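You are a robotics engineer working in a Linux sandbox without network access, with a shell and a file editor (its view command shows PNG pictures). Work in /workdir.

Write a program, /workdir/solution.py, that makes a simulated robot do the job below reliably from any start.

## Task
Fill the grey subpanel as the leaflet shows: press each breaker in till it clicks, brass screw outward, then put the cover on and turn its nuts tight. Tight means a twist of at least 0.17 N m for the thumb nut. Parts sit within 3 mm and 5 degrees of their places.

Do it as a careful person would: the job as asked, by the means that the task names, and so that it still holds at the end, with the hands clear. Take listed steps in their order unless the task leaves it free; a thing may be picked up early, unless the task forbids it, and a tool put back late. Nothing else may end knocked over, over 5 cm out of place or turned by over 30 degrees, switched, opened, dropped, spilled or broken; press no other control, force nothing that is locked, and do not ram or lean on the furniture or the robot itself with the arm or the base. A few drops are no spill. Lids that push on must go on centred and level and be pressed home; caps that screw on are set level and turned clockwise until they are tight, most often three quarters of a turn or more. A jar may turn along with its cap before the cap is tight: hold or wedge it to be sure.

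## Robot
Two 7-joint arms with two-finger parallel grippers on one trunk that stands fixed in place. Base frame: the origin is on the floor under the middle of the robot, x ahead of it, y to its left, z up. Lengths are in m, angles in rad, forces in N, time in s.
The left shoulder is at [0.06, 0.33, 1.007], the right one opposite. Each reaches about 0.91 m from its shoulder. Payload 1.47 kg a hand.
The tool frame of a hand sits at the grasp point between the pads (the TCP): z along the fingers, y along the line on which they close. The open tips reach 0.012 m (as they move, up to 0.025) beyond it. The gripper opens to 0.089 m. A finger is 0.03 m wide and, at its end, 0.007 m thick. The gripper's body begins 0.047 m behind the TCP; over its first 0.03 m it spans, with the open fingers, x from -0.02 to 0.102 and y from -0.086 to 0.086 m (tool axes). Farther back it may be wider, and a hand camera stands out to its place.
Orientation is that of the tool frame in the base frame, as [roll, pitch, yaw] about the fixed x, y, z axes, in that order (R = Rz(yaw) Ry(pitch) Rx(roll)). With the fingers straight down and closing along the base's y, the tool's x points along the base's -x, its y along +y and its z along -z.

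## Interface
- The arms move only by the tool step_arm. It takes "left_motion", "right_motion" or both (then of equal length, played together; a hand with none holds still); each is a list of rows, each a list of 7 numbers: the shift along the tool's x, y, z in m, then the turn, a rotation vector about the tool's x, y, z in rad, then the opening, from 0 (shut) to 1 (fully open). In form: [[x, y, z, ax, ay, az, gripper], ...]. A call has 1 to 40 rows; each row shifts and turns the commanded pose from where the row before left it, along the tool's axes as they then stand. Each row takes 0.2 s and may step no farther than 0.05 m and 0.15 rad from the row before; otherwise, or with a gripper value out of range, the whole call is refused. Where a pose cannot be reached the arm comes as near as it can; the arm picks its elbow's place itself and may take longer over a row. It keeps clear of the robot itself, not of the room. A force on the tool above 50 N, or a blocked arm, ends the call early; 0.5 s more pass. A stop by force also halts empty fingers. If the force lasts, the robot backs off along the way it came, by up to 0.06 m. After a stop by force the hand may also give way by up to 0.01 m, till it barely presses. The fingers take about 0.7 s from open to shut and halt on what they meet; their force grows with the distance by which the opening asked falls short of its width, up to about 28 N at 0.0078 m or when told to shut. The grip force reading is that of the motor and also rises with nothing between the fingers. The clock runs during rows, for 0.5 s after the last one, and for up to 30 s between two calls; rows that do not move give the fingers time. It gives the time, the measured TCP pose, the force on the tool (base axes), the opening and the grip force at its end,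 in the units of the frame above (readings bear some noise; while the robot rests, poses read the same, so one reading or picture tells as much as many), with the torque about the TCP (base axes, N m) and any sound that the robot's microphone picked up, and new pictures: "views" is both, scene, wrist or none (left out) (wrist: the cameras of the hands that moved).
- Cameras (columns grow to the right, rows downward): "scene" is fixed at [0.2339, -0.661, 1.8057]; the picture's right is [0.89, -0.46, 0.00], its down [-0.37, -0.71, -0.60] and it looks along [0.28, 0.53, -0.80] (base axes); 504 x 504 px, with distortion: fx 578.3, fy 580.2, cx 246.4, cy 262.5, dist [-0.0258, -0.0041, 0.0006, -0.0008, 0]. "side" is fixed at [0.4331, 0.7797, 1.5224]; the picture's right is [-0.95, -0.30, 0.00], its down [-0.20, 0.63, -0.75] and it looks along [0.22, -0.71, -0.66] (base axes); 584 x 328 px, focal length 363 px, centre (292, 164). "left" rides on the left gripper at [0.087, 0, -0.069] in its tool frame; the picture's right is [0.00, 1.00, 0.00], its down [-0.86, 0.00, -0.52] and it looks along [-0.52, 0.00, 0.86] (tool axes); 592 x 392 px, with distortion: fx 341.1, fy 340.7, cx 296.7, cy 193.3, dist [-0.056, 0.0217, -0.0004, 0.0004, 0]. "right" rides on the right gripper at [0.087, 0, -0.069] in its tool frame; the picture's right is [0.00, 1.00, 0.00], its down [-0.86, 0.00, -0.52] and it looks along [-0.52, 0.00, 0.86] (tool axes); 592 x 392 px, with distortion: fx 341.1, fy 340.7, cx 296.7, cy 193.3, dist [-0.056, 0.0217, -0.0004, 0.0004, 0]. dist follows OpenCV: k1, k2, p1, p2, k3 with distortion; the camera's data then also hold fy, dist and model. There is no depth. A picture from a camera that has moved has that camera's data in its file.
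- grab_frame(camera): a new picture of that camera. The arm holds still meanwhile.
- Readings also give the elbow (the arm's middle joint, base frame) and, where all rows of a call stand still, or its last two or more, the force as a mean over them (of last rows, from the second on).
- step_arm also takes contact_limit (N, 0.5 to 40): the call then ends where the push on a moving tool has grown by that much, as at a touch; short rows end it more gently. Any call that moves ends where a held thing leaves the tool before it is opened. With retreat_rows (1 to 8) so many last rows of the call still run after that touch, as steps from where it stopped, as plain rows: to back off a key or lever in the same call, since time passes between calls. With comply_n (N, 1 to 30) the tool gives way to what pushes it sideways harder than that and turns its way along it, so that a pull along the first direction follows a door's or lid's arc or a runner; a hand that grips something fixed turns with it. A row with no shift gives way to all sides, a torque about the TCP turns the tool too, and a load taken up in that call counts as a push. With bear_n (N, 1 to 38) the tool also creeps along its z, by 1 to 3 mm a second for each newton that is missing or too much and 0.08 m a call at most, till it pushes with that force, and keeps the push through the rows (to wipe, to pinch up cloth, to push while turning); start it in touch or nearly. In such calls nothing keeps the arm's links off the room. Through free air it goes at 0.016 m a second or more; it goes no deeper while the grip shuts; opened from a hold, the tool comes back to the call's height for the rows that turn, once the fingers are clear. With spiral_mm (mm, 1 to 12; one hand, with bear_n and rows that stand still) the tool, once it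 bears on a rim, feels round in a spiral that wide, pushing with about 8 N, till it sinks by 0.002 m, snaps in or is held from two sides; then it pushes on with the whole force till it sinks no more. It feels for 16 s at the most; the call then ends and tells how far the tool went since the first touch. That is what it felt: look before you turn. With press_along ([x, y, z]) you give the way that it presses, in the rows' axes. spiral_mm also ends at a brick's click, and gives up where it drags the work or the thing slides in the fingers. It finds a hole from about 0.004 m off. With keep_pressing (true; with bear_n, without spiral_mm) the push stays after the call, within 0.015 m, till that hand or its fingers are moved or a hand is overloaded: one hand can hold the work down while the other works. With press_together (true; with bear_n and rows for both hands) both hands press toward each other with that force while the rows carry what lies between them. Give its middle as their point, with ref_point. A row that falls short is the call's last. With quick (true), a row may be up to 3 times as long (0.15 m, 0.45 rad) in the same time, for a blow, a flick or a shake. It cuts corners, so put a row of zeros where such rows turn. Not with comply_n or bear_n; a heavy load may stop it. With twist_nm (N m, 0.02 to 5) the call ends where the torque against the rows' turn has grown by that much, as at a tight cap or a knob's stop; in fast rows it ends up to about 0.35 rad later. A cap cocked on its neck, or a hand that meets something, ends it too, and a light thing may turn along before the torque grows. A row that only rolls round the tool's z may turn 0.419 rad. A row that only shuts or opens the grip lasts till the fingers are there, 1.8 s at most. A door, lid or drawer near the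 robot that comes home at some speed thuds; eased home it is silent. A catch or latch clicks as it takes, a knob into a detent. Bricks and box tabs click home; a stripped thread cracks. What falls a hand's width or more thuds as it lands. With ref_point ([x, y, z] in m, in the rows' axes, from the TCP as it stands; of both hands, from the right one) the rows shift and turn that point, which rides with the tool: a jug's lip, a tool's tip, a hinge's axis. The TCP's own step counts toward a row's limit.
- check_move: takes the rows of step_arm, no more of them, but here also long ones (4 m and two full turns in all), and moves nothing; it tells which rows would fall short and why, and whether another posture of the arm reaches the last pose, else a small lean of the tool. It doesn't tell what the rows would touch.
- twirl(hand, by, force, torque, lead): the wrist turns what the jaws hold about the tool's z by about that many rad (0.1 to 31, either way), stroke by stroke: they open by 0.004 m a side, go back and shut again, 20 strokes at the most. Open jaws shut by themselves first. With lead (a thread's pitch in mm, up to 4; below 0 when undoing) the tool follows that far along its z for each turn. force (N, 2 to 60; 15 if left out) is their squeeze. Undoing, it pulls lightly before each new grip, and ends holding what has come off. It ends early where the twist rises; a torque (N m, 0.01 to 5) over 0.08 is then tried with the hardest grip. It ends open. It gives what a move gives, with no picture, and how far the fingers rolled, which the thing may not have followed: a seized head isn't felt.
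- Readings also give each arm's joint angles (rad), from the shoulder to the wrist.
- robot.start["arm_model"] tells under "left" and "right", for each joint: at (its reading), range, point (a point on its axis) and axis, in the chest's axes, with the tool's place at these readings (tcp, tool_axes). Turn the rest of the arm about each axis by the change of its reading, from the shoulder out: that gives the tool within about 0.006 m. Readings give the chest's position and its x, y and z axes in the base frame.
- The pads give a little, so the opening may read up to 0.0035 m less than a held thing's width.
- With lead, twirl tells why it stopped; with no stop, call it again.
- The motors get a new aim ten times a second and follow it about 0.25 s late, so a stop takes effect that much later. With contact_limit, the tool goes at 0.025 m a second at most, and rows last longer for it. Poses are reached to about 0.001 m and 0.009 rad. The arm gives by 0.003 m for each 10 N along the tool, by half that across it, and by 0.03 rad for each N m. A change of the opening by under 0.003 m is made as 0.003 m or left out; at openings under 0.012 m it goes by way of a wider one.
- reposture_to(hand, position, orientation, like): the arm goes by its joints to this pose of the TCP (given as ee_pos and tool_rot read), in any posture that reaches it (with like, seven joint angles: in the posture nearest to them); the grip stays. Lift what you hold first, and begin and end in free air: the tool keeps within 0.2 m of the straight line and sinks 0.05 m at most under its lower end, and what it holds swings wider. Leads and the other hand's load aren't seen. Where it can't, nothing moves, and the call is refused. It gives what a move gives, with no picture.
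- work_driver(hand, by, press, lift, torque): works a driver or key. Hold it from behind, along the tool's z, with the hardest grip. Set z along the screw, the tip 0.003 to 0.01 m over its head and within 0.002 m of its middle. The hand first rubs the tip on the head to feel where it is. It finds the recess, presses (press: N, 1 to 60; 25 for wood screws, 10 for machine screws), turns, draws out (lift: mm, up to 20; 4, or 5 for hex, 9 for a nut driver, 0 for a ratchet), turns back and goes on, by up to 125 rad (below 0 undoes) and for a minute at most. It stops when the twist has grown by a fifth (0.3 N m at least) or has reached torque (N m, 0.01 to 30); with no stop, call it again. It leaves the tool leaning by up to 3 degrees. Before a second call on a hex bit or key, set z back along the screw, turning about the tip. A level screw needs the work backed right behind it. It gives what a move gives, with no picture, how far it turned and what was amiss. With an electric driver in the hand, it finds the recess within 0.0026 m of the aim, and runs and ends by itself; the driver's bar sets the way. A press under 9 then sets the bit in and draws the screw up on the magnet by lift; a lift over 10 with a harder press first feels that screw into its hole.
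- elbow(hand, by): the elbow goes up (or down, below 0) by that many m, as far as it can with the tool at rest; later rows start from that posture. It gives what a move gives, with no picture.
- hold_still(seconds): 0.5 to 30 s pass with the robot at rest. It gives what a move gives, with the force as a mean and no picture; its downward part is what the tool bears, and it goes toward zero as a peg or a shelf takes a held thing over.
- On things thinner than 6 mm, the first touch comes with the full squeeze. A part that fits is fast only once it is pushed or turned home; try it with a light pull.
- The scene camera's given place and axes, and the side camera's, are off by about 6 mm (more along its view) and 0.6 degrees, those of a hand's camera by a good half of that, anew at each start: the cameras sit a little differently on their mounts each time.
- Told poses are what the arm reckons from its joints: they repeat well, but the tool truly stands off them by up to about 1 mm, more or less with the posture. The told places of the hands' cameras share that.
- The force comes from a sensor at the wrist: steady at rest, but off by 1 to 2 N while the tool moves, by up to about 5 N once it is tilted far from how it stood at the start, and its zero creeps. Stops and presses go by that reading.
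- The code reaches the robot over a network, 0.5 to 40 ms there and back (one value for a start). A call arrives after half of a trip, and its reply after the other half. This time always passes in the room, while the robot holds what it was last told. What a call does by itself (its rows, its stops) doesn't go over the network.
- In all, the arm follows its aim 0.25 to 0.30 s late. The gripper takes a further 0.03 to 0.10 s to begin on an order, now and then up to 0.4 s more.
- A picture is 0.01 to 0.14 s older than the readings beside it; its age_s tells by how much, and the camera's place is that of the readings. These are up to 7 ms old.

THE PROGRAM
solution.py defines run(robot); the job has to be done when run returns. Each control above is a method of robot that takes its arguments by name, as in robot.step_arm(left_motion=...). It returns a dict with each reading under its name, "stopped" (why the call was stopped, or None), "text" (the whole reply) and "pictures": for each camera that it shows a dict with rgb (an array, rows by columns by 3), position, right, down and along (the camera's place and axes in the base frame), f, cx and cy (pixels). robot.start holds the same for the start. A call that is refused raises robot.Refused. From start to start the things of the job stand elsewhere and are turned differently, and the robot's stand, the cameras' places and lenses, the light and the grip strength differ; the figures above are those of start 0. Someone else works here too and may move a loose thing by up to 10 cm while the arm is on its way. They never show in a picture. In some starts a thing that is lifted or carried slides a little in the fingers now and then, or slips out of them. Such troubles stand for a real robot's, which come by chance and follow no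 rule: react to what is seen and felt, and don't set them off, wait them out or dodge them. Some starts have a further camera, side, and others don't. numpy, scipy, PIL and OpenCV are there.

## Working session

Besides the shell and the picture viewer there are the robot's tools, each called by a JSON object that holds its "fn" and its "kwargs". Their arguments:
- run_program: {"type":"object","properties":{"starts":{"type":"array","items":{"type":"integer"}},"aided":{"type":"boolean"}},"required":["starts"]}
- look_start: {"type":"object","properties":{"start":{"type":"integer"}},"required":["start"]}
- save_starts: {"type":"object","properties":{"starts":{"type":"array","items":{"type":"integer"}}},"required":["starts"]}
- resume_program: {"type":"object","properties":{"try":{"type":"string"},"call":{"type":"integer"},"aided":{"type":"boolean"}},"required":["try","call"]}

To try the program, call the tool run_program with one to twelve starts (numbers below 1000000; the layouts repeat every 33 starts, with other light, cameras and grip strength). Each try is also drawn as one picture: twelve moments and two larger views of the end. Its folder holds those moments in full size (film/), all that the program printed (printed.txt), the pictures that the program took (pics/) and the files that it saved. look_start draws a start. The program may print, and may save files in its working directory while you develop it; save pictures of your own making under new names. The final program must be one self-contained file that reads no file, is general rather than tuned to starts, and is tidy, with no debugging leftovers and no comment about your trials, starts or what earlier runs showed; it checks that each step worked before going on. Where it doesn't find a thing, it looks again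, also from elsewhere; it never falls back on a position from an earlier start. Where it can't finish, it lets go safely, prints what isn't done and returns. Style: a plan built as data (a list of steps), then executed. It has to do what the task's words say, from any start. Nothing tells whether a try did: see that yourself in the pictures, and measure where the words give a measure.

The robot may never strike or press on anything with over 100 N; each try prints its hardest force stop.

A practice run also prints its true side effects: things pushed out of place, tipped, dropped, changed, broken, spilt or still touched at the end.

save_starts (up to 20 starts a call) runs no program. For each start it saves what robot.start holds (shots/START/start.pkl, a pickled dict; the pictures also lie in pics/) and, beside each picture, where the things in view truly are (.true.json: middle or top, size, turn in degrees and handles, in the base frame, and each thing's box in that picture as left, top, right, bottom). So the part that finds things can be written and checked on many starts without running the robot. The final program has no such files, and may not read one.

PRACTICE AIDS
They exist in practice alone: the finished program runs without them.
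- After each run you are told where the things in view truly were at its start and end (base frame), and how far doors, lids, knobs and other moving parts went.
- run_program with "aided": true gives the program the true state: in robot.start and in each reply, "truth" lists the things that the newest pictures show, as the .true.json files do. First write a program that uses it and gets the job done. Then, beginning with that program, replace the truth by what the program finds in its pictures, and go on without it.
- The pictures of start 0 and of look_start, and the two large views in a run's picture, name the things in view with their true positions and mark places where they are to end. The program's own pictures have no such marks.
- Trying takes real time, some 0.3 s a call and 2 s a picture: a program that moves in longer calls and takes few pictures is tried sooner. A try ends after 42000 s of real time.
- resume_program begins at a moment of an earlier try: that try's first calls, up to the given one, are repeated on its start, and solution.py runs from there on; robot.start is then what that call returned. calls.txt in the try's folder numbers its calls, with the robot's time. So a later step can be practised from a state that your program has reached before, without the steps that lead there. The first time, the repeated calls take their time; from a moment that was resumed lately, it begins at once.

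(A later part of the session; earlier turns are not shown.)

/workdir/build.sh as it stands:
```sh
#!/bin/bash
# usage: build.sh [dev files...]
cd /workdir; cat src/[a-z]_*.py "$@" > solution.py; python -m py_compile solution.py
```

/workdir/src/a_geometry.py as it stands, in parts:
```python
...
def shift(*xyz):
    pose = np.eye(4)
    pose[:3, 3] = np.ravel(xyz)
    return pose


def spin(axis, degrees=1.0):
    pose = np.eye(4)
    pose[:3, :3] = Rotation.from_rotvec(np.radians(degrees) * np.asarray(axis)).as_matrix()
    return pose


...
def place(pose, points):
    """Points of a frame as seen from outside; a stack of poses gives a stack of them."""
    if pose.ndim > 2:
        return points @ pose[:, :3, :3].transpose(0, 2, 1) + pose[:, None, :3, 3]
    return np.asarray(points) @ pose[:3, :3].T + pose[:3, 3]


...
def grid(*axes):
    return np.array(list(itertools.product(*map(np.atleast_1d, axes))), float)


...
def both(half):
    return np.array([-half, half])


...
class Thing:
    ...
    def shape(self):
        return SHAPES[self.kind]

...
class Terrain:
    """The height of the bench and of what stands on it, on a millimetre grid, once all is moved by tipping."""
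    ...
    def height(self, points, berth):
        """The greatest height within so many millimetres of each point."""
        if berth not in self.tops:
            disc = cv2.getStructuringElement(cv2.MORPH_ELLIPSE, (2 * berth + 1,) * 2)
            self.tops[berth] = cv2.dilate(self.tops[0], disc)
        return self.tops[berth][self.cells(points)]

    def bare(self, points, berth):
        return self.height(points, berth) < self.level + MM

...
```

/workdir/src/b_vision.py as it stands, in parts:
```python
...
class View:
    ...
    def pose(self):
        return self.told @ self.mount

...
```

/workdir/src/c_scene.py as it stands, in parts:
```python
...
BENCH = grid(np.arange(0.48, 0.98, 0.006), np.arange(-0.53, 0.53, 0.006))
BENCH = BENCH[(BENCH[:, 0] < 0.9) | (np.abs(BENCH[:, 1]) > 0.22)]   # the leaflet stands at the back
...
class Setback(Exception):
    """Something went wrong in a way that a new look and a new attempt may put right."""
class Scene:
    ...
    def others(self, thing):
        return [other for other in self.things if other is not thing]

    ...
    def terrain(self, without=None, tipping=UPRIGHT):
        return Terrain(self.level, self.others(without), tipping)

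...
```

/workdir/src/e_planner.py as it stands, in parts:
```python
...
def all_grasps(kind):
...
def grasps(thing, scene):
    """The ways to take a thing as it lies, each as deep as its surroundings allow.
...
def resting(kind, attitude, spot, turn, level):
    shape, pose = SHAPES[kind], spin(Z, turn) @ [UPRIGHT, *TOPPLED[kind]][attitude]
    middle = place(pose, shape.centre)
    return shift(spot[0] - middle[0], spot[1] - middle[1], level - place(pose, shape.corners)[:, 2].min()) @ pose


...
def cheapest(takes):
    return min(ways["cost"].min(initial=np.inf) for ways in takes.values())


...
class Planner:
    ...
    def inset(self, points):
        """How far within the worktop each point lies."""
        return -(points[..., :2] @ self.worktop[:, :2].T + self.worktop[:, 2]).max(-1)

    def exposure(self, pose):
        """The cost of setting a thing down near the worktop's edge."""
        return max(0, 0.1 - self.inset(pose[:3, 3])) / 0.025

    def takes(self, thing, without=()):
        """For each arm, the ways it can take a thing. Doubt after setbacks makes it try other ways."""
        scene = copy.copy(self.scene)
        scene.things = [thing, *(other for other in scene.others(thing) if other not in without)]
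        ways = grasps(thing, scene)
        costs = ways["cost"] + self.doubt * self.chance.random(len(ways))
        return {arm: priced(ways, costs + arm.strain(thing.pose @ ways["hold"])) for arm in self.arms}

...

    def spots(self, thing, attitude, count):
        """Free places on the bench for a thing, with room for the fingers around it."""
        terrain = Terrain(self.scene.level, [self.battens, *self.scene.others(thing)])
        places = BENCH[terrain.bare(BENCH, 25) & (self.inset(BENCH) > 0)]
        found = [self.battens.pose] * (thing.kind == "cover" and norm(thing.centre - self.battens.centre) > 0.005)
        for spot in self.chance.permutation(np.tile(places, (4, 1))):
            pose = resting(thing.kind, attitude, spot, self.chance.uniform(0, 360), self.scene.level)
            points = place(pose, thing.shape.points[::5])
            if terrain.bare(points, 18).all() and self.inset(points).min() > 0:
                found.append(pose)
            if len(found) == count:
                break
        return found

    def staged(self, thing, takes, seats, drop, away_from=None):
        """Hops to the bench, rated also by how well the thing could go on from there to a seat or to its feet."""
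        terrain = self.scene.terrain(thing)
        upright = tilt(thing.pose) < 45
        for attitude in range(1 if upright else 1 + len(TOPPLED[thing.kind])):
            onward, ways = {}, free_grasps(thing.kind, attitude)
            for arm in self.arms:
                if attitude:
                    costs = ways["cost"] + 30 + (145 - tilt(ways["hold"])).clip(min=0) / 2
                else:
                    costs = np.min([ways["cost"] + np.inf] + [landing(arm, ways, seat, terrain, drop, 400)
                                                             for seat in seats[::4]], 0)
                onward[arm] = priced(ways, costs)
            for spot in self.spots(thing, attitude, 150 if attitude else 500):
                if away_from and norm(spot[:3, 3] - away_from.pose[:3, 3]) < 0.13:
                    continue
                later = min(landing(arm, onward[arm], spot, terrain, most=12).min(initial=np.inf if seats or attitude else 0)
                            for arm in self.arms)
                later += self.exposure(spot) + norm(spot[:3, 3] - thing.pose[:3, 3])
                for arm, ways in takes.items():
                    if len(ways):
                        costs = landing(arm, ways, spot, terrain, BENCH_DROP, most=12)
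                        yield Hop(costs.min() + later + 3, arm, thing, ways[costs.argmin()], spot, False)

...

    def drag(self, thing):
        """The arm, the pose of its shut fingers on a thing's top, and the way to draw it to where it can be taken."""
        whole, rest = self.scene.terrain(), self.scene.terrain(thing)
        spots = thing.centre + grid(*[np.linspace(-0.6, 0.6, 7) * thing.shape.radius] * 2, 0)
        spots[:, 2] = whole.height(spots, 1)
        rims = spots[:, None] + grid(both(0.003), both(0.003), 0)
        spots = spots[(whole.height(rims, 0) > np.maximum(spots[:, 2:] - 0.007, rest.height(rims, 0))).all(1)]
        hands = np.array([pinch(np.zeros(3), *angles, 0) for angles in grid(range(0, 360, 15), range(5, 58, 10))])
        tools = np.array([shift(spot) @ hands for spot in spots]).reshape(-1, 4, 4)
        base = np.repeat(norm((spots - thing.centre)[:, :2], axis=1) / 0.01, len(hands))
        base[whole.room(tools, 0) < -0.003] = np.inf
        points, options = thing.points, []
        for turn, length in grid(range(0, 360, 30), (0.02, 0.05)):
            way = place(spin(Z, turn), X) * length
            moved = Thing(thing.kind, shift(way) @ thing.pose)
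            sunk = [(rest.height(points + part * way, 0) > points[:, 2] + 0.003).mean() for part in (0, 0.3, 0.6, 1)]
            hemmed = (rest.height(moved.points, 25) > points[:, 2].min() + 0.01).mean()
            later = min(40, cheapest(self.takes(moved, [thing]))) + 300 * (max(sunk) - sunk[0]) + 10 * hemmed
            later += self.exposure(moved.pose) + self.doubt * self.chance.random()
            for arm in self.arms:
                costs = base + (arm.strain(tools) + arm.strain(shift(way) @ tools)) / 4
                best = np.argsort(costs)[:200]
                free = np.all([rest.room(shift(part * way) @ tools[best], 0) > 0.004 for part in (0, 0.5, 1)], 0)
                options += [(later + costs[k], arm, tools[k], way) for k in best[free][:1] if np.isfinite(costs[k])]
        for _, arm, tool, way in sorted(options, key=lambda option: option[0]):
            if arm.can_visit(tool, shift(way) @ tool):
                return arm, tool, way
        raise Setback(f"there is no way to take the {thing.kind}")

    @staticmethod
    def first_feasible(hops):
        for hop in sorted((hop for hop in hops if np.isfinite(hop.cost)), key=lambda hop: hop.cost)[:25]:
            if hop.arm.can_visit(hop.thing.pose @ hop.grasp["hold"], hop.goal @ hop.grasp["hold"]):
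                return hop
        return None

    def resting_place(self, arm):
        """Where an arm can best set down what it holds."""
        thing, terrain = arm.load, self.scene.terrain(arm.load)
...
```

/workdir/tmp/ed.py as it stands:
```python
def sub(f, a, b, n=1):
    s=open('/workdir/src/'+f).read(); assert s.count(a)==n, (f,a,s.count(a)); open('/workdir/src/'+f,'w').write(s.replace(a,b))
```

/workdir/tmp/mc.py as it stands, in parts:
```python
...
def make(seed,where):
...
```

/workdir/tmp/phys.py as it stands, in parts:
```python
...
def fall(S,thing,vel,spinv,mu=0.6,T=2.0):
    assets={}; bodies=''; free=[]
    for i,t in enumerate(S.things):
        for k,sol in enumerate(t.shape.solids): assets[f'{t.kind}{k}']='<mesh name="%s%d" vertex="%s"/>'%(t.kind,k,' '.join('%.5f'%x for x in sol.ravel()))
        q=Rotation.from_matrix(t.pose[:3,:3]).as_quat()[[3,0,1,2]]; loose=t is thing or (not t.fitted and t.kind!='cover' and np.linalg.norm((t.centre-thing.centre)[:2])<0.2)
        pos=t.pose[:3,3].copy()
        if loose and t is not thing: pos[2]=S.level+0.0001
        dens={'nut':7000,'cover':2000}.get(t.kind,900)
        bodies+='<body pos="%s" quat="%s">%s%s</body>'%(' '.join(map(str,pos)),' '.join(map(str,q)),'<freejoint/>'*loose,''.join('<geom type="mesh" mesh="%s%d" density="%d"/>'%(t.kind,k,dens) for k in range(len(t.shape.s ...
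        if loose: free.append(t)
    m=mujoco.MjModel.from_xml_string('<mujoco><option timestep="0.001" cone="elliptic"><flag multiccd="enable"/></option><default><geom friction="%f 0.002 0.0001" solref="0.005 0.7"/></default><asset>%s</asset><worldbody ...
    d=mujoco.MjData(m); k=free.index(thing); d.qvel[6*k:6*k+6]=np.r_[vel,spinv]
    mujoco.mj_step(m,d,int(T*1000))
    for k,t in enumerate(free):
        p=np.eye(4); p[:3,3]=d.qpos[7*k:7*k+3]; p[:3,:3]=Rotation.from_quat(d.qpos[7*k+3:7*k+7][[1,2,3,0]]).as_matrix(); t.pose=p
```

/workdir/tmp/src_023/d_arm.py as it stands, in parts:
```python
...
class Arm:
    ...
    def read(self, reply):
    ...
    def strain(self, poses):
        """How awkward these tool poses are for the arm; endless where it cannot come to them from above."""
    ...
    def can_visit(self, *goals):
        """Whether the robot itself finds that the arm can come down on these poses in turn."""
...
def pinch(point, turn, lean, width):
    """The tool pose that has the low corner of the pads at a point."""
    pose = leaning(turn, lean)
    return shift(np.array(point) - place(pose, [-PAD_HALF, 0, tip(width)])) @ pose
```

```bash
cd /workdir && sed -i "s/'<freejoint\/>'\*loose/'<freejoint\/>'*bool(loose)/" tmp/phys.py; export OMP_NUM_THREADS=1 OPENBLAS_NUM_THREADS=1; (timeout 550 python tmp/mc.py bench 0 80 > tmp/o1.txt 2>&1 &) ; timeout 550 python tmp/mc.py panel 0 80 > tmp/o2.txt 2>&1; cat tmp/o1.txt; echo; cat tmp/o2.txt
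```

```text
0 13 white [ 676. -197.  752.] tilt90 [ 0. 10.  0.] r>90 w64 c49 | r>0 w76 c25 | rF w25 c2 10s
1 8 red [ 643. -117.  799.] tilt68 [-8. -5.  4.] r>0 w25 c23 | rF w25 c3 7s
2 12 blue [ 639. -191.  752.] tilt90 [ 0. 10.  0.] r>90 w76 c48 | r>0 w76 c27 | rF w25 c3 10s
3 12 blue [ 691. -190.  775.] tilt0 [ 0. -0. 10.] rF w25 c2 1s
4 11 blue [ 695. -118.  817.] tilt56 [-1.  8.  6.] r>0 w76 c17 | rF w25 c2 5s
5 10 blue [ 719. -177.  776.] tilt24 [0. 4. 9.] rF w76 c8 1s
6 7 red [ 815. -253.  775.] tilt0 [ 0. -0. 10.] rF w25 c1 1s
7 14 white [ 694. -169.  775.] tilt0 [ 0. -0. 10.] rF w40 c7 2s
8 11 blue [ 558. -226.  773.] tilt165 [  3.   0. -10.] r>90 w25 c52 | l>0 w25 c23 | lF w25 c3 9s
9 7 red [ 696. -161.  818.] tilt84 [ -2. -10.   1.] r>0 w76 c24 | rF w25 c1 5s
10 12 blue [ 615. -278.  752.] tilt90 [-0. 10.  0.] r>0 w76 c29 | rF w25 c3 4s
11 3 double [591. 187. 765.] tilt90 [ 0. 10.  0.] l>0 w76 c26 | lF w50 c2 8s
12 9 blue [ 708. -196.  775.] tilt0 [ 0. -0. 10.] r>0 w25 c7 | lF w25 c2 3s
13 13 white [ 660. -298.  778.] tilt90 [-10.  -0.  -0.] r>90 w25 c41 | r>0 w25 c22 | rF w25 c2 9s
14 3 double [668. 295. 781.] tilt90 [  0. -10.   0.] l>90 w64 c49 | l>0 w76 c26 | lF w50 c1 9s
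15 14 white [ 605. -434.  752.] tilt90 [  0. -10.   0.] r>0 w76 c26 | rF w25 c3 4s
16 9 blue [ 899. -210.  778.] tilt90 [-10.   0.  -0.] r>0 w25 c24 | rF w25 c3 5s
17 11 blue [ 699. -242.  775.] tilt0 [ 0. -0. 10.] rF w25 c2 1s
18 13 white [ 629. -287.  752.] tilt90 [  0. -10.   0.] r>0 w76 c28 | rF w25 c2 5s
19 9 blue [ 679. -371.  763.] tilt69 [1. 9. 4.] r>0 w76 c22 | rF w25 c3 5s
20 13 white [ 679. -369.  752.] tilt90 [-0. 10.  0.] r>0 w40 c30 | rF w25 c2 4s
21 5 red [ 662. -112.  776.] tilt90 [  0. -10.   0.] drag[ 0. 50.]>90 | r>0 w40 c35 | rF w25 c3 16s
22 12 blue [ 687. -233.  778.] tilt90 [10.  0.  0.] r>90 w25 c40 | r>0 w25 c23 | rF w25 c3 10s
23 2 main [640. 156. 789.] tilt68 [ 9. -4.  4.] lF w50 c28 6s
24 6 red [ 679. -107.  780.] tilt101 [-3.  9. -2.] r>90 w76 c53 | l>0 w76 c27 | lF w25 c3 10s
25 8 red [ 728. -328.  775.] tilt0 [ 0. -0. 10.] rF w25 c3 1s
26 13 white [ 657. -233.  752.] tilt90 [ -0. -10.   0.] r>90 w64 c49 | r>0 w76 c26 | rF w25 c2 9s
27 2 main [589. 240. 775.] tilt0 [ 0.  0. 10.] lF w76 c5 2s
28 10 blue [ 600. -253.  752.] tilt90 [ 0. 10.  0.] r>0 w76 c32 | rF w25 c1 5s
29 14 white [ 692. -349.  775.] tilt0 [ 0. -0. 10.] rF w25 c3 1s
30 3 double [586. 177. 765.] tilt90 [-0. 10.  0.] l>0 w76 c26 | lF w50 c2 5s
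31 9 blue [ 651. -279.  775.] tilt0 [ 0. -0. 10.] rF w25 c4 1s
32 13 white [ 765. -194.  778.] tilt90 [-10.  -0.  -0.] r>90 w25 c40 | r>0 w25 c21 | rF w25 c2 9s
33 13 white [ 651. -336.  752.] tilt90 [  0. -10.   0.] r>90 w76 c49 | r>0 w76 c25 | rF w25 c2 8s
34 2 main [647. 151. 788.] tilt21 [ 3. -1.  9.] lF w50 c4 1s
35 3 double [593. 186. 778.] tilt90 [-10.  -0.  -0.] l>0 w50 c23 | lF w50 c1 6s
36 6 red [652. -70. 775.] tilt90 [ 0. 10. -0.] l>90 w64 c51 | l>0 w76 c27 | rF w25 c3 9s
37 4 double [573.  62. 775.] tilt143 [-6.  0. -8.] l>90 w50 c52 | l>0 w50 c25 | rF w50 c2 10s
38 5 red [683. -76. 798.] tilt0 [ 0.  0. 10.] rF w25 c3 1s
39 14 white [ 696. -237.  752.] tilt90 [  0. -10.   0.] r>0 w76 c26 | rF w25 c3 4s
40 9 blue [ 553. -290.  752.] tilt90 [ 0. 10.  0.] r>0 w76 c28 | rF w25 c3 5s
41 10 blue [ 698. -137.  779.] tilt0 [ 0.  0. 10.] rF w40 c6 2s
42 3 double [607. 287. 775.] tilt0 [ 0.  0. 10.] lF w50 c2 1s
43 8 red [ 659. -102.  791.] tilt75 [ 6. -8.  3.] l>90 w64 c63 | l>0 w76 c27 | lF w25 c3 9s
44 10 blue [ 708. -214.  775.] tilt0 [ 0. -0. 10.] rF w25 c1 1s
45 14 white [ 712. -186.  769.] tilt52 [0. 8. 6.] r>0 w76 c16 | rF w25 c3 4s
46 8 red [ 681. -130.  796.] tilt65 [ 6. -7.  4.] l>90 w64 c64 | l>0 w25 c23 | lF w25 c3 9s
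47 3 double [646. 210. 789.] tilt31 [0. 5. 9.] l>0 w40 c12 | lF w50 c1 3s
48 3 double [568. 201. 765.] tilt90 [ -0. -10.   0.] l>0 w76 c25 | lF w50 c1 5s
49 2 main [646. 274. 777.] tilt76 [-2. 10.  2.] l>0 w76 c22 | lF w50 c1 5s
50 12 blue [ 704. -262.  775.] tilt0 [ 0. -0. 10.] rF w25 c3 1s
51 6 red [ 596. -245.  752.] tilt90 [ 0. 10.  0.] r>90 w64 c52 | l>0 w76 c28 | lF w25 c3 8s
52 14 white [ 573. -186.  752.] tilt90 [ 0. 10.  0.] r>0 w40 c31 | rF w25 c3 4s
53 11 blue [ 559. -471.  752.] tilt90 [ -0. -10.   0.] r>0 w76 c27 | rF w25 c3 4s
54 6 red [ 818. -278.  752.] tilt90 [ 0. 10.  0.] r>90 w64 c51 | l>0 w76 c27 | lF w25 c3 8s
55 14 white [ 721. -186.  768.] tilt54 [0. 8. 6.] r>0 w76 c17 | rF w25 c3 4s
56 6 red [ 666. -110.  780.] tilt95 [ -2. -10.  -1.] drag[ 0. 50.]>90 | l>0 w76 c33 | lF w25 c3 17s
57 2 main [582. 307. 765.] tilt90 [ 0. 10.  0.] l>0 w76 c28 | lF w50 c1 5s
58 8 red [ 694. -289.  775.] tilt0 [ 0. -0. 10.] rF w25 c3 1s
59 12 blue [ 790. -321.  752.] tilt90 [  0. -10.   0.] r>90 w64 c49 | r>0 w76 c27 | rF w25 c3 8s
60 4 double [596. 379. 775.] tilt0 [ 0.  0. 10.] lF w50 c6 2s
61 7 red [686. -23. 789.] tilt133 [-7.  0. -7.] r>90 w25 c43 | r>0 w25 c22 | rF w25 c1 10s
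62 7 red [ 684. -429.  752.] tilt90 [ -0. -10.   0.] r>90 w64 c53 | r>0 w76 c26 | rF w25 c1 8s
63 7 red [ 621. -178.  775.] tilt0 [ 0. -0. 10.] rF w25 c4 0s
64 8 red [ 775. -257.  775.] tilt0 [ 0. -0. 10.] rF w25 c2 1s
65 4 double [580. 202. 765.] tilt90 [  0. -10.   0.] l>0 w76 c29 | lF w50 c5 5s
66 14 white [ 703. -237.  752.] tilt90 [  0. -10.   0.] r>0 w76 c27 | rF w25 c3 4s
67 12 blue [ 552. -347.  752.] tilt90 [  0. -10.   0.] r>0 w76 c27 | rF w25 c3 4s
68 8 red [675. -66. 775.] tilt90 [ 0. 10. -0.] drag[-10. -17.]>90 | l>90 w64 c51 | l>0 w76 c27 | lF w25 c3 17s
69 2 main [630. 237. 775.] tilt0 [-0. -0. 10.] lF w50 c1 1s
70 10 blue [ 663. -107.  800.] tilt90 [-10.   0.  -0.] r>0 w25 c21 | rF w25 c1 5s
71 14 white [ 786. -384.  778.] tilt90 [10.  0.  0.] r>90 w25 c41 | r>0 w25 c23 | rF w25 c3 8s
72 14 white [ 711. -299.  775.] tilt0 [ 0. -0. 10.] rF w25 c3 1s
73 12 blue [ 697. -233.  752.] tilt90 [  0. -10.   0.] r>0 w76 c30 | rF w25 c2 4s
74 4 double [624. 172. 778.] tilt90 [-10.   0.  -0.] l>0 w50 c24 | rF w50 c2 6s
75 10 blue [ 668. -136.  810.] tilt65 [-8. -4.  4.] r>0 w25 c14 | rF w25 c1 5s
76 9 blue [660. -58. 791.] tilt99 [-6. -8. -2.] r>90 w64 c52 | r>0 w76 c27 | rF w25 c3 9s
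77 2 main [732. 225. 785.] tilt154 [-1.  4. -9.] l>90 w50 c57 | l>0 w50 c23 | lF w50 c1 10s
78 11 blue [ 721. -301.  778.] tilt134 [ 7.  0. -7.] r>90 w25 c44 | l>0 w25 c23 | lF w25 c3 9s
79 3 double [577. 373. 775.] tilt0 [ 0. -0. 10.] lF w50 c2 1s

0 13 white [756. -33. 792.] tilt14 [-2. -0. 10.] rF w25 c8 2s
1 8 red [677.  18. 786.] tilt0 [ 0.  0. 10.] seated 0s
2 12 blue [ 675. -109.  783.] tilt0 [ 0. -0. 10.] seated 0s
3 12 blue [ 673. -110.  796.] tilt8 [ 0.  1. 10.] rF w40 c6 3s
4 11 blue [676. -44. 787.] tilt24 [-0. -4.  9.] rF w40 c7 2s
5 10 blue [652. -50. 799.] tilt114 [-9. -3. -4.] r>90 w25 c43 | r>0 w25 c21 | rF w25 c1 12s
6 7 red [644. -93. 776.] tilt90 [ -0. -10.  -0.] drag[25. 43.]>90 | l>0 w40 c33 | lF w25 c1 17s
7 14 white [678. -59. 786.] tilt0 [ 0.  0. 10.] seated 0s
8 11 blue [642. -58. 809.] tilt68 [-9. -3.  4.] r>0 w25 c17 | rF w25 c3 5s
9 7 red [670. -46. 776.] tilt90 [ -0. -10.   0.] r>0 w40 c37 | rF w25 c1 4s
10 12 blue [ 678. -128.  813.] tilt34 [6. 1. 8.] rF w25 c4 1s
11 3 double [787. -65. 788.] tilt90 [-0. 10. -0.] r>90 w76 c51 | l>0 w76 c26 | lF w50 c2 11s
12 9 blue [791.   6. 817.] tilt119 [-3. -8. -5.] l>90 w64 c57 | l>0 w25 c22 | lF w25 c2 9s
13 13 white [754. -32. 791.] tilt6 [ 1.  0. 10.] rF w40 c10 2s
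14 3 double [752. -67. 788.] tilt90 [  0. -10.   0.] r>0 w40 c35 | lF w50 c1 5s
15 14 white [ 653. -212.  752.] tilt90 [  0. -10.   0.] r>0 w76 c26 | rF w25 c3 6s
16 9 blue [709.  36. 828.] tilt90 [ -0. -10.   0.] l>0 w76 c26 | lF w25 c2 5s
17 11 blue [ 723. -141.  822.] tilt100 [-3. -9. -2.] r>90 w64 c49 | r>0 w76 c29 | rF w25 c3 8s
18 13 white [707. -37. 828.] tilt90 [ -0. -10.   0.] r>0 w76 c26 | rF w25 c2 5s
19 9 blue [660. -92. 776.] tilt90 [-0. 10. -0.] r>90 w64 c52 | l>0 w76 c26 | lF w25 c2 9s
20 13 white [ 765. -226.  752.] tilt90 [ 0. 10.  0.] r>90 w64 c50 | r>0 w76 c25 | rF w25 c2 8s
21 5 red [752.  93. 798.] tilt43 [-4. -6.  7.] lF w25 c8 2s
22 12 blue [ 670. -137.  793.] tilt18 [ 0. -3. 10.] rF w25 c3 1s
23 2 main [678.  10. 787.] tilt90 [ -0. -10.   0.] drag[ 0. 20.]>90 | drag[17. 10.]>90 | drag[20.  0.]>90 | drag[-17.  10.]>90 | drag[ -0. -20.]>90 | drag[-25. -43.]>90 | drag[ 10. -17.]>90 | drag[25. 43.]>90 | FAIL long 86s
24 6 red [749. -48. 799.] tilt0 [-0.  0. 10.] rF w25 c3 1s
25 8 red [661. -40. 804.] tilt52 [-6.  5.  6.] l>0 w25 c18 | lF w25 c3 5s
26 13 white [ 701. -107.  828.] tilt87 [-0. 10.  0.] r>0 w76 c25 | rF w25 c2 5s
27 2 main [724. -43. 788.] tilt90 [ 0. 10. -0.] l>0 w76 c27 | lF w50 c1 5s
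28 10 blue [ 654. -209.  752.] tilt90 [  0. -10.   0.] r>90 w40 c58 | r>0 w76 c25 | rF w25 c1 9s
29 14 white [ 675. -212.  752.] tilt90 [  0. -10.   0.] r>0 w76 c26 | rF w25 c3 4s
30 3 double [782.  11. 804.] tilt70 [-9. -3.  3.] l>90 w50 c44 | l>0 w50 c23 | lF w50 c1 11s
31 9 blue [708.  34. 828.] tilt90 [ -0. -10.   0.] l>0 w76 c27 | lF w25 c2 5s
32 13 white [757. -33. 797.] tilt30 [-5. -0.  9.] rF w25 c6 2s
33 13 white [713. -96. 845.] tilt16 [ 2.  1. 10.] rF w25 c2 1s
34 2 main [678.  57. 786.] tilt0 [ 0.  0. 10.] seated 0s
35 3 double [775. -40. 788.] tilt90 [-0. 10. -0.] l>90 w76 c50 | l>0 w76 c26 | lF w50 c1 9s
36 6 red [753. -59. 786.] tilt0 [-0. -0. 10.] seated 0s
37 4 double [756. -99. 798.] tilt3 [ 0. -0. 10.] rF w50 c1 1s
38 5 red [755.  83. 785.] tilt47 [-0. -7.  7.] l>0 w40 c16 | lF w25 c2 4s
39 14 white [643. -89. 823.] tilt101 [-6. -8. -2.] r>0 w40 c47 | rF w25 c3 4s
40 9 blue [684. -90. 792.] tilt36 [ 6. -0.  8.] r>0 w25 c9 | lF w25 c2 2s
41 10 blue [676. -85. 792.] tilt5 [ 1. -0. 10.] rF w25 c1 1s
42 3 double [767.   8. 786.] tilt90 [ 0. 10. -0.] l>90 w76 c49 | l>0 w76 c26 | lF w50 c1 9s
43 8 red [677.  18. 785.] tilt0 [ 0. -0. 10.] seated 0s
44 10 blue [647. -54. 800.] tilt128 [-8.  1. -6.] l>90 w25 c43 | l>0 w25 c22 | rF w25 c1 9s
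45 14 white [677. -58. 787.] tilt0 [ 0.  0. 10.] seated 0s
46 8 red [688.  45. 830.] tilt90 [ 3. 10.  0.] l>0 w76 c30 | lF w25 c3 5s
47 3 double [760.  -9. 799.] tilt0 [ 0. -0. 10.] lF w50 c1 1s
48 3 double [783. -26. 787.] tilt90 [ 0. 10. -0.] l>90 w76 c50 | l>0 w76 c26 | lF w50 c1 10s
49 2 main [678.  51. 794.] tilt11 [ 1. -1. 10.] lF w50 c2 1s
50 12 blue [ 683. -120.  816.] tilt58 [-0.  8.  5.] r>0 w76 c18 | rF w25 c3 5s
51 6 red [621. -42. 797.] tilt159 [-3.  2. -9.] r>90 w25 c52 | r>0 w25 c23 | rF w25 c2 9s
52 14 white [673. -58. 798.] tilt32 [-5. -0.  8.] rF w25 c6 2s
53 11 blue [ 584. -260.  752.] tilt90 [ 0. 10.  0.] r>90 w64 c49 | r>0 w76 c28 | rF w25 c3 9s
54 6 red [ 729. -166.  820.] tilt82 [ 2. 10.  1.] r>0 w76 c26 | rF w25 c2 5s
55 14 white [678. -58. 787.] tilt0 [ 0.  0. 10.] seated 0s
56 6 red [758. -57. 797.] tilt8 [ 0.  1. 10.] rF w76 c9 2s
57 2 main [663.  48. 788.] tilt90 [ -0. -10.  -0.] r>0 w40 c37 | lF w50 c2 5s
58 8 red [676. -48. 804.] tilt47 [-5.  5.  7.] l>0 w25 c17 | lF w25 c3 5s
59 12 blue [ 694. -122.  820.] tilt57 [-2.  8.  5.] r>0 w76 c18 | rF w25 c3 4s
60 4 double [755.  70. 812.] tilt90 [-6.  8. -0.] l>90 w64 c51 | l>0 w76 c28 | rF w50 c2 9s
61 7 red [671. -39. 776.] tilt90 [  0. -10.   0.] r>0 w40 c33 | rF w25 c1 4s
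62 7 red [ 673. -125.  788.] tilt41 [ 1. -7.  8.] rF w40 c9 1s
63 7 red [666.   3. 793.] tilt32 [1. 5. 9.] lF w40 c8 2s
64 8 red [ 651. -104.  787.] tilt148 [-5. -0. -8.] r>90 w25 c46 | r>0 w25 c25 | rF w25 c4 9s
65 4 double [ 674. -105.  788.] tilt148 [ 5.  0. -8.] r>90 w50 c48 | l>0 w50 c24 | rF w50 c2 9s
66 14 white [674. -59. 793.] tilt13 [-2.  0. 10.] lF w40 c7 2s
67 12 blue [ 679. -136.  796.] tilt24 [ 0. -4.  9.] rF w25 c4 1s
68 8 red [686.  47. 831.] tilt92 [ 3. 10. -0.] l>0 w76 c30 | lF w25 c3 4s
69 2 main [677.  83. 786.] tilt6 [ 0.  1. 10.] lF w50 c5 1s
70 10 blue [680. -69. 774.] tilt90 [-0. 10.  0.] drag[-17. -10.]>90 | r>90 w76 c49 | r>0 w76 c25 | rF w25 c1 19s
71 14 white [ 669. -227.  752.] tilt90 [  0. -10.   0.] r>0 w76 c26 | rF w25 c3 4s
72 14 white [ 739. -250.  752.] tilt90 [ 0. 10.  0.] r>90 w64 c49 | r>0 w76 c26 | rF w25 c3 9s
73 12 blue [ 678. -138.  778.] tilt0 [ 0. -0. 10.] rF w40 c6 2s
74 4 double [738. -67. 799.] tilt0 [-0.  0. 10.] rF w50 c1 1s
75 10 blue [677. -56. 798.] tilt76 [-5.  8.  2.] r>90 w64 c58 | r>0 w25 c21 | rF w25 c1 9s
76 9 blue [758.  88. 792.] tilt37 [-2. -6.  8.] lF w25 c12 1s
77 2 main [668.  36. 788.] tilt90 [ -0. -10.   0.] r>0 w40 c37 | lF w50 c5 5s
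78 11 blue [ 685. -137.  805.] tilt36 [-3. -5.  8.] rF w25 c6 2s
79 3 double [723. 253. 778.] tilt142 [ 1. -6. -8.] l>90 w76 c55 | l>0 w76 c26 | lF w50 c1 9s
```

```bash
cd /workdir && cat > tmp/mc2.py <<'E'
from mc import *
J,st,t=make(int(sys.argv[2]),sys.argv[1]); S=J.scene
np.set_printoptions(precision=2); print(t.pose, t.centre)
ways=all_grasps(t.kind); tools=t.pose@ways['hold']; fa=(tools[:, 2, 2] < -0.5) & (np.abs(tools[:, 2, 1]) < 0.6); ways,tools=ways[fa],tools[fa]
room=S.terrain().room(tools,ways['opening'])
for w in np.unique(ways['opening']): print(w,(ways['opening']==w).sum(),np.sort(room[ways['opening']==w])[-3:]*1000)
g=grasps(t,S); print(len(g),np.sort(g['cost'])[:10])
for a in J.arms: print(a.name,np.sort(a.strain(t.pose@g['hold']))[:5])
T=S.terrain().tops[0][300:650,550:900]; cv2.imwrite('/workdir/tmp/a.png',cv2.resize(((T-0.74)*2500).clip(0,255).astype(np.uint8)[::-1,::-1],None,fx=2,fy=2))
E
python tmp/mc2.py panel 23;python tmp/mc2.py bench 68
```

```text
[[-1.    0.   -0.01  0.68]
 [ 0.01 -0.   -1.    0.05]
 [-0.   -1.    0.    0.79]
 [ 0.    0.    0.    1.  ]] [0.68 0.01 0.79]
0.044950000000000004 48 [-33.1  -32.24 -32.21]
0.049 48 [-32.83 -32.04 -31.94]
0.0697 48 [-19.2  -18.97 -18.67]
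0.0742 48 [-18.07 -16.66 -15.26]
0.0815 48 [-2.3  -1.17 -1.17]
0.08600000000000001 48 [ 9.54 10.59 10.59]
184 [4.85 4.85 4.85 4.85 4.85 4.85 4.85 4.85 4.85 4.85]
left [0.04 0.04 0.05 0.05 0.08]
right [0.07 0.07 0.08 0.09 0.09]
[[-0.43  0.    0.9   0.64]
 [ 0.9  -0.    0.43 -0.08]
 [ 0.    1.   -0.    0.78]
 [ 0.    0.    0.    1.  ]] [ 0.68 -0.07  0.78]
0.044950000000000004 48 [-37.98 -37.8  -37.18]
0.049 48 [-40.32 -40.02 -39.72]
0.0697 48 [-39.27 -38.94 -38.94]
0.0742 48 [-39.06 -38.79 -38.79]
0.0815 48 [-52.78 -52.47 -52.47]
0.08600000000000001 48 [-53.16 -53.11 -53.11]
0 []
left []
right []
```

```bash
cd /workdir && python - <<'E'
exec(open('/workdir/tmp/ed.py').read())
s=open('src/e_planner.py').read()
a=s.index('    def spots('); b=s.index('    def staged(')
s=s[:a]+'''    def spots(self, thing, attitude, count):
        """Free places on the bench for a thing, with a wide berth as long as there are enough of those."""
        terrain = Terrain(self.scene.level, [self.battens, *self.scene.others(thing)])
        places = BENCH[terrain.bare(BENCH, 20) & (self.inset(BENCH) > 0.01)]
        found = [self.battens.pose] * (thing.kind == "cover" and norm(thing.centre - self.battens.centre) > 0.005)
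        for berth, spot in itertools.product((18, 6), self.chance.permutation(np.tile(places, (4, 1)))):
            pose = resting(thing.kind, attitude, spot, self.chance.uniform(0, 360), self.scene.level)
            points = place(pose, thing.shape.points[::5])
            if terrain.bare(points, berth).all() and self.inset(points).min() > -0.008:
                found.append(pose)
            if len(found) == count:
                break
        return found

'''+s[b:]
open('src/e_planner.py','w').write(s)
E
./build.sh;export OMP_NUM_THREADS=1 OPENBLAS_NUM_THREADS=1; python tmp/mc.py panel 23,2,27,57; (timeout 500 python tmp/mc.py nut 0 70 > tmp/o1.txt 2>&1 &) ; timeout 500 python tmp/mc.py cover 0 60 > tmp/o2.txt 2>&1; sleep 60; cat tmp/o1.txt; echo; cat tmp/o2.txt
```

```text
23 2 main [678.  10. 787.] tilt90 [ -0. -10.   0.] r>0 w40 c34 | rF w50 c3 9s
2 12 blue [ 675. -109.  783.] tilt0 [ 0. -0. 10.] seated 0s
27 2 main [724. -43. 788.] tilt90 [ 0. 10. -0.] l>0 w76 c26 | lF w50 c1 6s
57 2 main [663.  48. 788.] tilt90 [ -0. -10.  -0.] r>0 w40 c33 | rF w50 c3 6s
0 19 nut [728.  99. 812.] tilt0 [-0. -0. 10.] lF w22 c1 2s
1 17 nut [ 421.  166. -287.] tilt42 [1. 7. 7.] FLOOR 0s
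2 19 nut [592. -85. 748.] tilt180 [  0.   0. -10.] r>180 w22 c89 | r>90 w22 c64 | l>0 w22 c21 | lF w22 c1 19s
3 19 nut [680.  55. 823.] tilt6 [ 1. -0. 10.] lF w22 c1 2s
4 18 nut [ 786. -131.  814.] tilt0 [ 0.  0. 10.] rF w22 c1 1s
5 18 nut [ 630. -102.  815.] tilt180 [ -0.   0. -10.] r>90 w22 c58 | r>0 w22 c21 | rF w22 c1 11s
6 17 nut [590. 212. 748.] tilt180 [  0.  -0. -10.] l>90 w22 c57 | l>0 w22 c21 | lF w22 c1 11s
7 19 nut [543. -23. 750.] tilt90 [-1. 10.  0.] l>0 w22 c21 | lF w22 c1 6s
8 18 nut [638. -62. 816.] tilt55 [ 8. -3.  6.] r>0 w22 c10 | rF w22 c1 6s

0 15 cover [719.  10. 832.] tilt2 [-0. -0. 10.] lF w12 c1 0s
1 15 cover [755. 210. 795.] tilt18 [ 0. -3.  9.] lF w12 c3 0s
2 15 cover [736. 102. 827.] tilt23 [ 0. -4.  9.] lF w12 c4 0s
3 15 cover [765. 291. 753.] tilt0 [-0. -0. 10.] lF w12 c4 0s
Traceback (most recent call last):
  File "/workdir/tmp/mc.py", line 42, in <module>
    J,st,t=make(seed,sys.argv[1]); t0=time.time(); c=t.centre*1000; up_=t.pose[2,:3]*10; tl=tilt(t.pose); o=solve(J,st,t)
                                                                                                            ~~~~~^^^^^^^^
  File "/workdir/tmp/mc.py", line 28, in solve
    h=J.planner.next_hop([t],[J.seat(st)@spin(Z,a) for a in turns],FITS[st.kind].drop)
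  File "/workdir/solution.py", line 1332, in next_hop
    hops = [h for t in easiest[:2] for h in self.staged(t, takes[t], seats, drop)]
                                            ~~~~~~~~~~~^^^^^^^^^^^^^^^^^^^^^^^^^^
  File "/workdir/solution.py", line 1315, in staged
    for spot in self.spots(thing, attitude, 150 if attitude else 500):
                ~~~~~~~~~~^^^^^^^^^^^^^^^^^^^^^^^^^^^^^^^^^^^^^^^^^^^
  File "/workdir/solution.py", line 1292, in spots
    found = [self.battens.pose] * (thing.kind == "cover" and norm(thing.centre - self.battens.centre) > 0.005)
            ~~~~~~~~~~~~~~~~~~~~^~~~~~~~~~~~~~~~~~~~~~~~~~~~~~~~~~~~~~~~~~~~~~~~~~~~~~~~~~~~~~~~~~~~~~~~~~~~~~
TypeError: can't multiply sequence by non-int of type 'numpy.bool'
```

```bash
cd /workdir && python - <<'E'
exec(open('/workdir/tmp/ed.py').read())
sub('e_planner.py','''found = [self.battens.pose] * (thing.kind == "cover" and norm(thing.centre - self.battens.centre) > 0.005)''','''found = [self.battens.pose] if thing.kind == "cover" and norm(thing.centre - self.battens.centre) > 0.005 else []''')
E
./build.sh;export OMP_NUM_THREADS=1 OPENBLAS_NUM_THREADS=1; timeout 440 python tmp/mc.py cover 4 50 > tmp/o2.txt 2>&1; cat tmp/o1.txt; echo; cat tmp/o2.txt
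```

```text
0 19 nut [728.  99. 812.] tilt0 [-0. -0. 10.] lF w22 c1 2s
1 17 nut [ 421.  166. -287.] tilt42 [1. 7. 7.] FLOOR 0s
2 19 nut [592. -85. 748.] tilt180 [  0.   0. -10.] r>180 w22 c89 | r>90 w22 c64 | l>0 w22 c21 | lF w22 c1 19s
3 19 nut [680.  55. 823.] tilt6 [ 1. -0. 10.] lF w22 c1 2s
4 18 nut [ 786. -131.  814.] tilt0 [ 0.  0. 10.] rF w22 c1 1s
5 18 nut [ 630. -102.  815.] tilt180 [ -0.   0. -10.] r>90 w22 c58 | r>0 w22 c21 | rF w22 c1 11s
6 17 nut [590. 212. 748.] tilt180 [  0.  -0. -10.] l>90 w22 c57 | l>0 w22 c21 | lF w22 c1 11s
7 19 nut [543. -23. 750.] tilt90 [-1. 10.  0.] l>0 w22 c21 | lF w22 c1 6s
8 18 nut [638. -62. 816.] tilt55 [ 8. -3.  6.] r>0 w22 c10 | rF w22 c1 6s
9 17 nut [649.  97. 814.] tilt180 [ -0.  -0. -10.] l>180 w22 c85 | l>90 w22 c58 | lF w22 c28 14s

4 15 cover [730. 122. 822.] tilt31 [-0. -5.  9.] lF w12 c7 2s
5 15 cover [777. 307. 753.] tilt0 [-0. -0. 10.] lF w12 c2 0s
6 15 cover [716. -18. 830.] tilt0 [-0. -0. 10.] rF w12 c1 0s
7 15 cover [755. 212. 795.] tilt18 [ 0. -3. 10.] lF w12 c3 0s
8 15 cover [720.  -8. 833.] tilt2 [-0. -0. 10.] lF w12 c1 0s
9 15 cover [723.  49. 835.] tilt2 [-0. -0. 10.] lF w12 c1 0s
10 15 cover [738. 135. 812.] tilt25 [ 0. -4.  9.] lF w12 c4 0s
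11 15 cover [766. 257. 780.] tilt12 [-0. -2. 10.] lF w12 c3 0s
12 15 cover [752. 194. 798.] tilt19 [ 0. -3.  9.] lF w12 c3 0s
13 15 cover [767. 303. 754.] tilt0 [ 0.  0. 10.] lF w12 c1 0s
14 15 cover [734.  78. 834.] tilt3 [-0. -0. 10.] lF w12 c1 0s
15 15 cover [734. 123. 819.] tilt28 [ 0. -5.  9.] lF w12 c5 2s
16 15 cover [730.  84. 833.] tilt3 [-0. -0. 10.] lF w12 c1 0s
17 15 cover [758. 245. 786.] tilt13 [-0. -2. 10.] lF w12 c2 0s
18 15 cover [718. -15. 830.] tilt0 [-0.  0. 10.] rF w12 c1 0s
19 15 cover [757. 208. 797.] tilt19 [ 0. -3.  9.] lF w12 c4 0s
20 15 cover [748. 170. 804.] tilt20 [ 1. -3.  9.] lF w12 c3 0s
21 15 cover [734.  83. 834.] tilt3 [-0. -0. 10.] rF w12 c4 0s
22 15 cover [736. 152. 806.] tilt23 [-0. -4.  9.] lF w12 c4 0s
23 15 cover [733.  74. 833.] tilt2 [-0. -0. 10.] lF w12 c1 0s
24 15 cover [739. 113. 824.] tilt27 [ 1. -4.  9.] lF w12 c5 0s
25 15 cover [777. 311. 753.] tilt0 [-0. -0. 10.] l>0 w12 c15 | lF w12 c4 2s
26 15 cover [723.  14. 833.] tilt2 [-0. -0. 10.] lF w12 c1 0s
27 15 cover [716. -24. 831.] tilt0 [-0. -0. 10.] rF w12 c1 0s
28 15 cover [771. 301. 754.] tilt0 [ 0. -0. 10.] l>0 w12 c12 | lF w12 c4 2s
29 15 cover [765. 264. 753.] tilt0 [-0. -0. 10.] l>0 w12 c11 | lF w12 c3 2s
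30 15 cover [722.  29. 832.] tilt2 [-0. -0. 10.] lF w12 c1 0s
31 15 cover [731.  64. 834.] tilt3 [-0. -0. 10.] lF w12 c1 0s
32 15 cover [723.  59. 831.] tilt2 [-0. -0. 10.] lF w12 c1 0s
33 15 cover [740. 106. 827.] tilt21 [ 0. -4.  9.] lF w12 c3 0s
34 15 cover [745. 141. 812.] tilt24 [ 1. -4.  9.] lF w12 c4 0s
35 15 cover [766. 277. 753.] tilt0 [ 0.  0. 10.] lF w12 c2 0s
36 15 cover [728.  62. 834.] tilt2 [-0. -0. 10.] lF w12 c1 0s
37 15 cover [760. 213. 795.] tilt18 [ 0. -3.  9.] lF w12 c5 2s
38 15 cover [713. -19. 833.] tilt1 [-0.  0. 10.] lF w12 c1 0s
39 15 cover [734. 109. 826.] tilt27 [ 0. -5.  9.] lF w12 c5 0s
40 15 cover [727.  57. 833.] tilt2 [-0. -0. 10.] lF w12 c1 0s
41 15 cover [715.  -1. 833.] tilt2 [ 0. -0. 10.] rF w12 c1 0s
42 15 cover [766. 275. 754.] tilt0 [-0. -0. 10.] lF w12 c1 0s
43 15 cover [735. 109. 825.] tilt26 [ 0. -4.  9.] lF w12 c5 0s
44 15 cover [765. 260. 780.] tilt11 [-0. -2. 10.] lF w12 c4 0s
45 15 cover [739. 135. 814.] tilt25 [ 0. -4.  9.] lF w12 c5 0s
46 15 cover [715. -22. 830.] tilt0 [-0. -0. 10.] rF w12 c0 0s
47 15 cover [717. -23. 831.] tilt0 [-0. -0. 10.] rF w12 c1 0s
48 15 cover [732.  76. 833.] tilt3 [-0. -0. 10.] lF w12 c1 0s
49 15 cover [730.  70. 835.] tilt2 [-0. -0. 10.] lF w12 c1 0s
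```

```bash
cd /workdir && export OMP_NUM_THREADS=1 OPENBLAS_NUM_THREADS=1; timeout -s INT 60 python tmp/mc.py nut 10 11 2>&1 | tail -12
```

```text
    ways = grasps(thing, scene)
  File "/workdir/solution.py", line 1198, in grasps
    terrain = scene.terrain(tipping=tipping)
  File "/workdir/solution.py", line 714, in terrain
    return Terrain(self.level, self.others(without), tipping)
  File "/workdir/solution.py", line 312, in __init__
    top, bottom = z[..., c > 0].min(-1), z[..., c < 0].max(-1)
                  ~~~~~~~~~~~~~~~~~^^^^
    def _amin(a, axis=None, out=None, keepdims=False,
    
KeyboardInterrupt
```

```bash
cd /workdir && python - <<'E'
exec(open('/workdir/tmp/ed.py').read())
s=open('src/e_planner.py').read()
a=s.index('    def drag('); b=s.index('    @staticmethod\n    def first_feasible')
s=s[:a]+'''    def drags(self, thing):
        """Ways to draw a thing clear: the cost, the arm, the pose of its shut fingers on the thing's top, the shift."""
        whole, rest, points = self.scene.terrain(), self.scene.terrain(thing), thing.points
        spots = thing.centre + grid(*[np.linspace(-0.6, 0.6, 7) * thing.shape.radius] * 2, 0)
        spots[:, 2] = whole.height(spots, 1)
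        rims = spots[:, None] + grid(both(0.003), both(0.003), 0)
        spots = spots[(whole.height(rims, 0) > np.maximum(spots[:, 2:] - 0.007, rest.height(rims, 0))).all(1)]
        hands = np.array([pinch(np.zeros(3), *angles, 0) for angles in grid(range(0, 360, 15), range(5, 58, 10))])
        tools = np.array([shift(spot) @ hands for spot in spots]).reshape(-1, 4, 4)
        base = np.repeat(norm((spots - thing.centre)[:, :2], axis=1) / 0.01, len(hands))
        base[whole.room(tools, 0) < -0.003] = np.inf
        for turn, length in grid(range(0, 360, 30), (0.02, 0.05)):
            way = place(spin(Z, turn), X) * length
            sunk = [(rest.height(points + part * way, 0) > points[:, 2] + 0.003).mean() for part in (0, 0.3, 0.6, 1)]
            hemmed = (rest.height(points + way, 25) > points[:, 2].min() + 0.01).mean()
            later = 300 * (max(sunk) - sunk[0]) + 10 * hemmed + self.exposure(shift(way) @ thing.pose)
            for arm in self.arms:
                costs = later + base + (arm.strain(tools) + arm.strain(shift(way) @ tools)) / 4
                best = np.argsort(costs)[:min(200, np.isfinite(costs).sum())]
                free = np.all([rest.room(shift(part * way) @ tools[best], 0) > 0.002 for part in (0, 0.5, 1)], 0)
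                yield from ((costs[k] + self.doubt * self.chance.random(), arm, tools[k], way) for k in best[free][:1])

    def drag(self, thing):
        """The arm, tool pose and shift of an easy drag after which the thing can best be taken."""
        def outlook(option):
            return option[0] + min(30, cheapest(self.takes(Thing(thing.kind, shift(option[3]) @ thing.pose), [thing])))

        for _, arm, tool, way in sorted(sorted(self.drags(thing), key=lambda option: option[0])[:10], key=outlook):
            if arm.can_visit(tool, shift(way) @ tool):
                return arm, tool, way
        raise Setback(f"there is no way to take the {thing.kind}")

'''+s[b:]
open('src/e_planner.py','w').write(s)
E
./build.sh;export OMP_NUM_THREADS=1 OPENBLAS_NUM_THREADS=1; python tmp/mc2.py nut 10;  (timeout 500 python tmp/mc.py nut 40 70 > tmp/o1.txt 2>&1 &) ; timeout 500 python tmp/mc.py nut 11 40 > tmp/o2.txt 2>&1;  cat tmp/o2.txt tmp/o1.txt
```

```text
[[-0.17  0.4   0.9   0.71]
 [ 0.36 -0.83  0.43  0.28]
 [ 0.92  0.4   0.    0.75]
 [ 0.    0.    0.    1.  ]] [0.72 0.29 0.75]
0.029700000000000004 726 [7.9  9.11 9.11]
0.036000000000000004 726 [7.9  9.11 9.11]
602 [0.57 0.57 0.57 0.57 0.57 0.57 0.57 0.57 0.57 0.57]
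left [0.04 0.04 0.04 0.04 0.04]
right [inf inf inf inf inf]
11 16 nut [ 415.    2. -523.] tilt73 [9. 2. 3.] FLOOR 0s
12 18 nut [ 743. -134.  811.] tilt0 [-0. -0. 10.] rF w22 c1 2s
13 19 nut [718.  91. 815.] tilt55 [ 8. -3.  6.] l>0 w22 c11 | lF w22 c1 15s
14 16 nut [565. -38. 750.] tilt90 [ -1. -10.   0.] r>0 w22 c22 | rF w22 c1 8s
15 19 nut [761. 100. 813.] tilt0 [-0. -0. 10.] lF w22 c1 2s
16 18 nut [ 798. -135.  813.] tilt0 [-0.  0. 10.] rF w22 c1 2s
17 18 nut [542. -90. 748.] tilt180 [ -0.   0. -10.] r>180 w22 c85 | r>180 w22 c85 | r>180 w22 c85 | r>180 w22 c85 | r>180 w22 c85 | r>90 w22 c58 | r>0 w22 c21 | rF w22 c1 51s
18 19 nut [708.  36. 813.] tilt180 [  0.   0. -10.] drag[10. 17.]>180 | l>180 w22 c86 | l>90 w22 c58 | l>0 w22 c21 | lF w22 c1 46s
19 18 nut [ 932. -212.  751.] tilt90 [-8. -7.  0.] drag[-43. -25.]>90 | drag[-50.   0.]>90 | drag[-50.   0.]>90 | drag[-43. -25.]>90 | drag[-17. -10.]>90 | drag[ 17. -10.]>90 | drag[10. 17.]>90 | drag[-43.  25.]>90 | FAIL long 152s
20 19 nut [557. -23. 750.] tilt55 [ 1. -8.  6.] l>0 w22 c12 | lF w22 c1 9s
21 17 nut [632. 127. 750.] tilt55 [-1. -8.  6.] drag[ 0. 50.]>55 | l>0 w22 c11 | lF w22 c1 32s
22 19 nut [778. 132. 748.] tilt0 [-0.  0. 10.] lF w22 c5 1s
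23 16 nut [ 614. -186.  750.] tilt90 [ 6. -8.  0.] drag[ 25. -43.]>90 | drag[ 0. 20.]>90 | drag[ 43. -25.]>90 | drag[-17. -10.]>90 | rF w22 c35 59s
24 17 nut [539. 102. 750.] tilt90 [-8.  6.  0.] l>55 w22 c42 | l>0 w22 c10 | lF w22 c1 11s
40 18 nut [679. -97. 824.] tilt54 [3. 7. 6.] r>0 w22 c10 | rF w22 c1 14s
41 18 nut [696. -41. 824.] tilt31 [ 3. -4.  9.] rF w22 c6 4s
42 16 nut [ 569. -107.  750.] tilt55 [1. 8. 6.] r>0 w22 c12 | rF w22 c1 9s
43 18 nut [ 776. -189.  750.] tilt55 [ 4. -7.  6.] r>0 w22 c18 | rF w22 c1 7s
44 18 nut [547. -54. 751.] tilt90 [-10.   3.   0.] drag[10. 17.]>90 | drag[ -0. -20.]>90 | drag[-17.  10.]>90 | drag[ 10. -17.]>90 | drag[-20.   0.]>90 | drag[10. 17.]>90 | drag[10. 17.]>90 | drag[ 0. 50.]>90 | FAIL long 147s
45 19 nut [856.  44. 748.] tilt180 [ -0.  -0. -10.] FAIL 9s
46 18 nut [742. -71. 826.] tilt88 [8. 7. 0.] r>55 w22 c42 | r>0 w22 c10 | rF w22 c1 14s
47 16 nut [590. -72. 747.] tilt180 [ -0.   0. -10.] r>180 w22 c89 | r>180 w22 c85 | r>180 w22 c85 | r>90 w22 c56 | r>0 w22 c21 | rF w22 c1 35s
48 16 nut [ 654. -153.  813.] tilt180 [  0.   0. -10.] l>90 w22 c56 | l>0 w22 c21 | lF w22 c1 17s
49 16 nut [584.  79. 751.] tilt90 [10.  2.  0.] drag[-17. -10.]>90 | l>0 w22 c21 | lF w22 c1 33s
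50 19 nut [532.  57. 748.] tilt180 [ -0.  -0. -10.] r>180 w22 c85 | r>90 w22 c57 | r>0 w22 c23 | lF w22 c1 22s
51 17 nut [580.  96. 751.] tilt90 [-6.  8.  0.] drag[ 0. 50.]>90 | l>55 w22 c39 | l>0 w22 c11 | lF w22 c1 26s
52 19 nut [  347.   129. -3059.] tilt64 [-6.  7.  4.] FLOOR 0s
53 19 nut [921. 106. 750.] tilt90 [-8.  6.  0.] FAIL 4s
54 17 nut [  374.   140. -1954.] tilt93 [-8. -6. -0.] FLOOR 0s
55 19 nut [724.  68. 817.] tilt90 [-9.  4. -0.] l>0 w22 c23 | lF w22 c1 5s
56 17 nut [467.  20. 626.] tilt117 [ 5. -8. -5.] FLOOR 0s
57 16 nut [573.  44. 750.] tilt55 [-7.  5.  6.] l>0 w22 c24 | lF w22 c1 6s
58 18 nut [ 659. -151.  813.] tilt180 [ -0.  -0. -10.] r>90 w22 c64 | l>0 w22 c23 | rF w22 c2 10s
59 19 nut [592.  83. 750.] tilt90 [-8. -6.  0.] drag[-25.  43.]>90 | l>0 w22 c21 | lF w22 c1 18s
60 16 nut [583. -88. 747.] tilt0 [ 0.  0. 10.] rF w22 c1 2s
61 17 nut [501. 218. 751.] tilt90 [ 9. -5.  0.] l>0 w22 c21 | lF w22 c1 7s
62 17 nut [521. 139. 748.] tilt180 [ -0.  -0. -10.] l>180 w22 c85 | l>90 w22 c58 | l>0 w22 c21 | lF w22 c1 19s
63 17 nut [583. -19. 750.] tilt55 [-8.  3.  6.] r>0 w22 c15 | rF w22 c1 6s
64 18 nut [ 736. -185.  751.] tilt90 [9. 4. 0.] r>0 w22 c21 | rF w22 c1 6s
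65 16 nut [519.  40. 750.] tilt90 [-10.  -1.   0.] r>0 w22 c21 | rF w22 c1 7s
```

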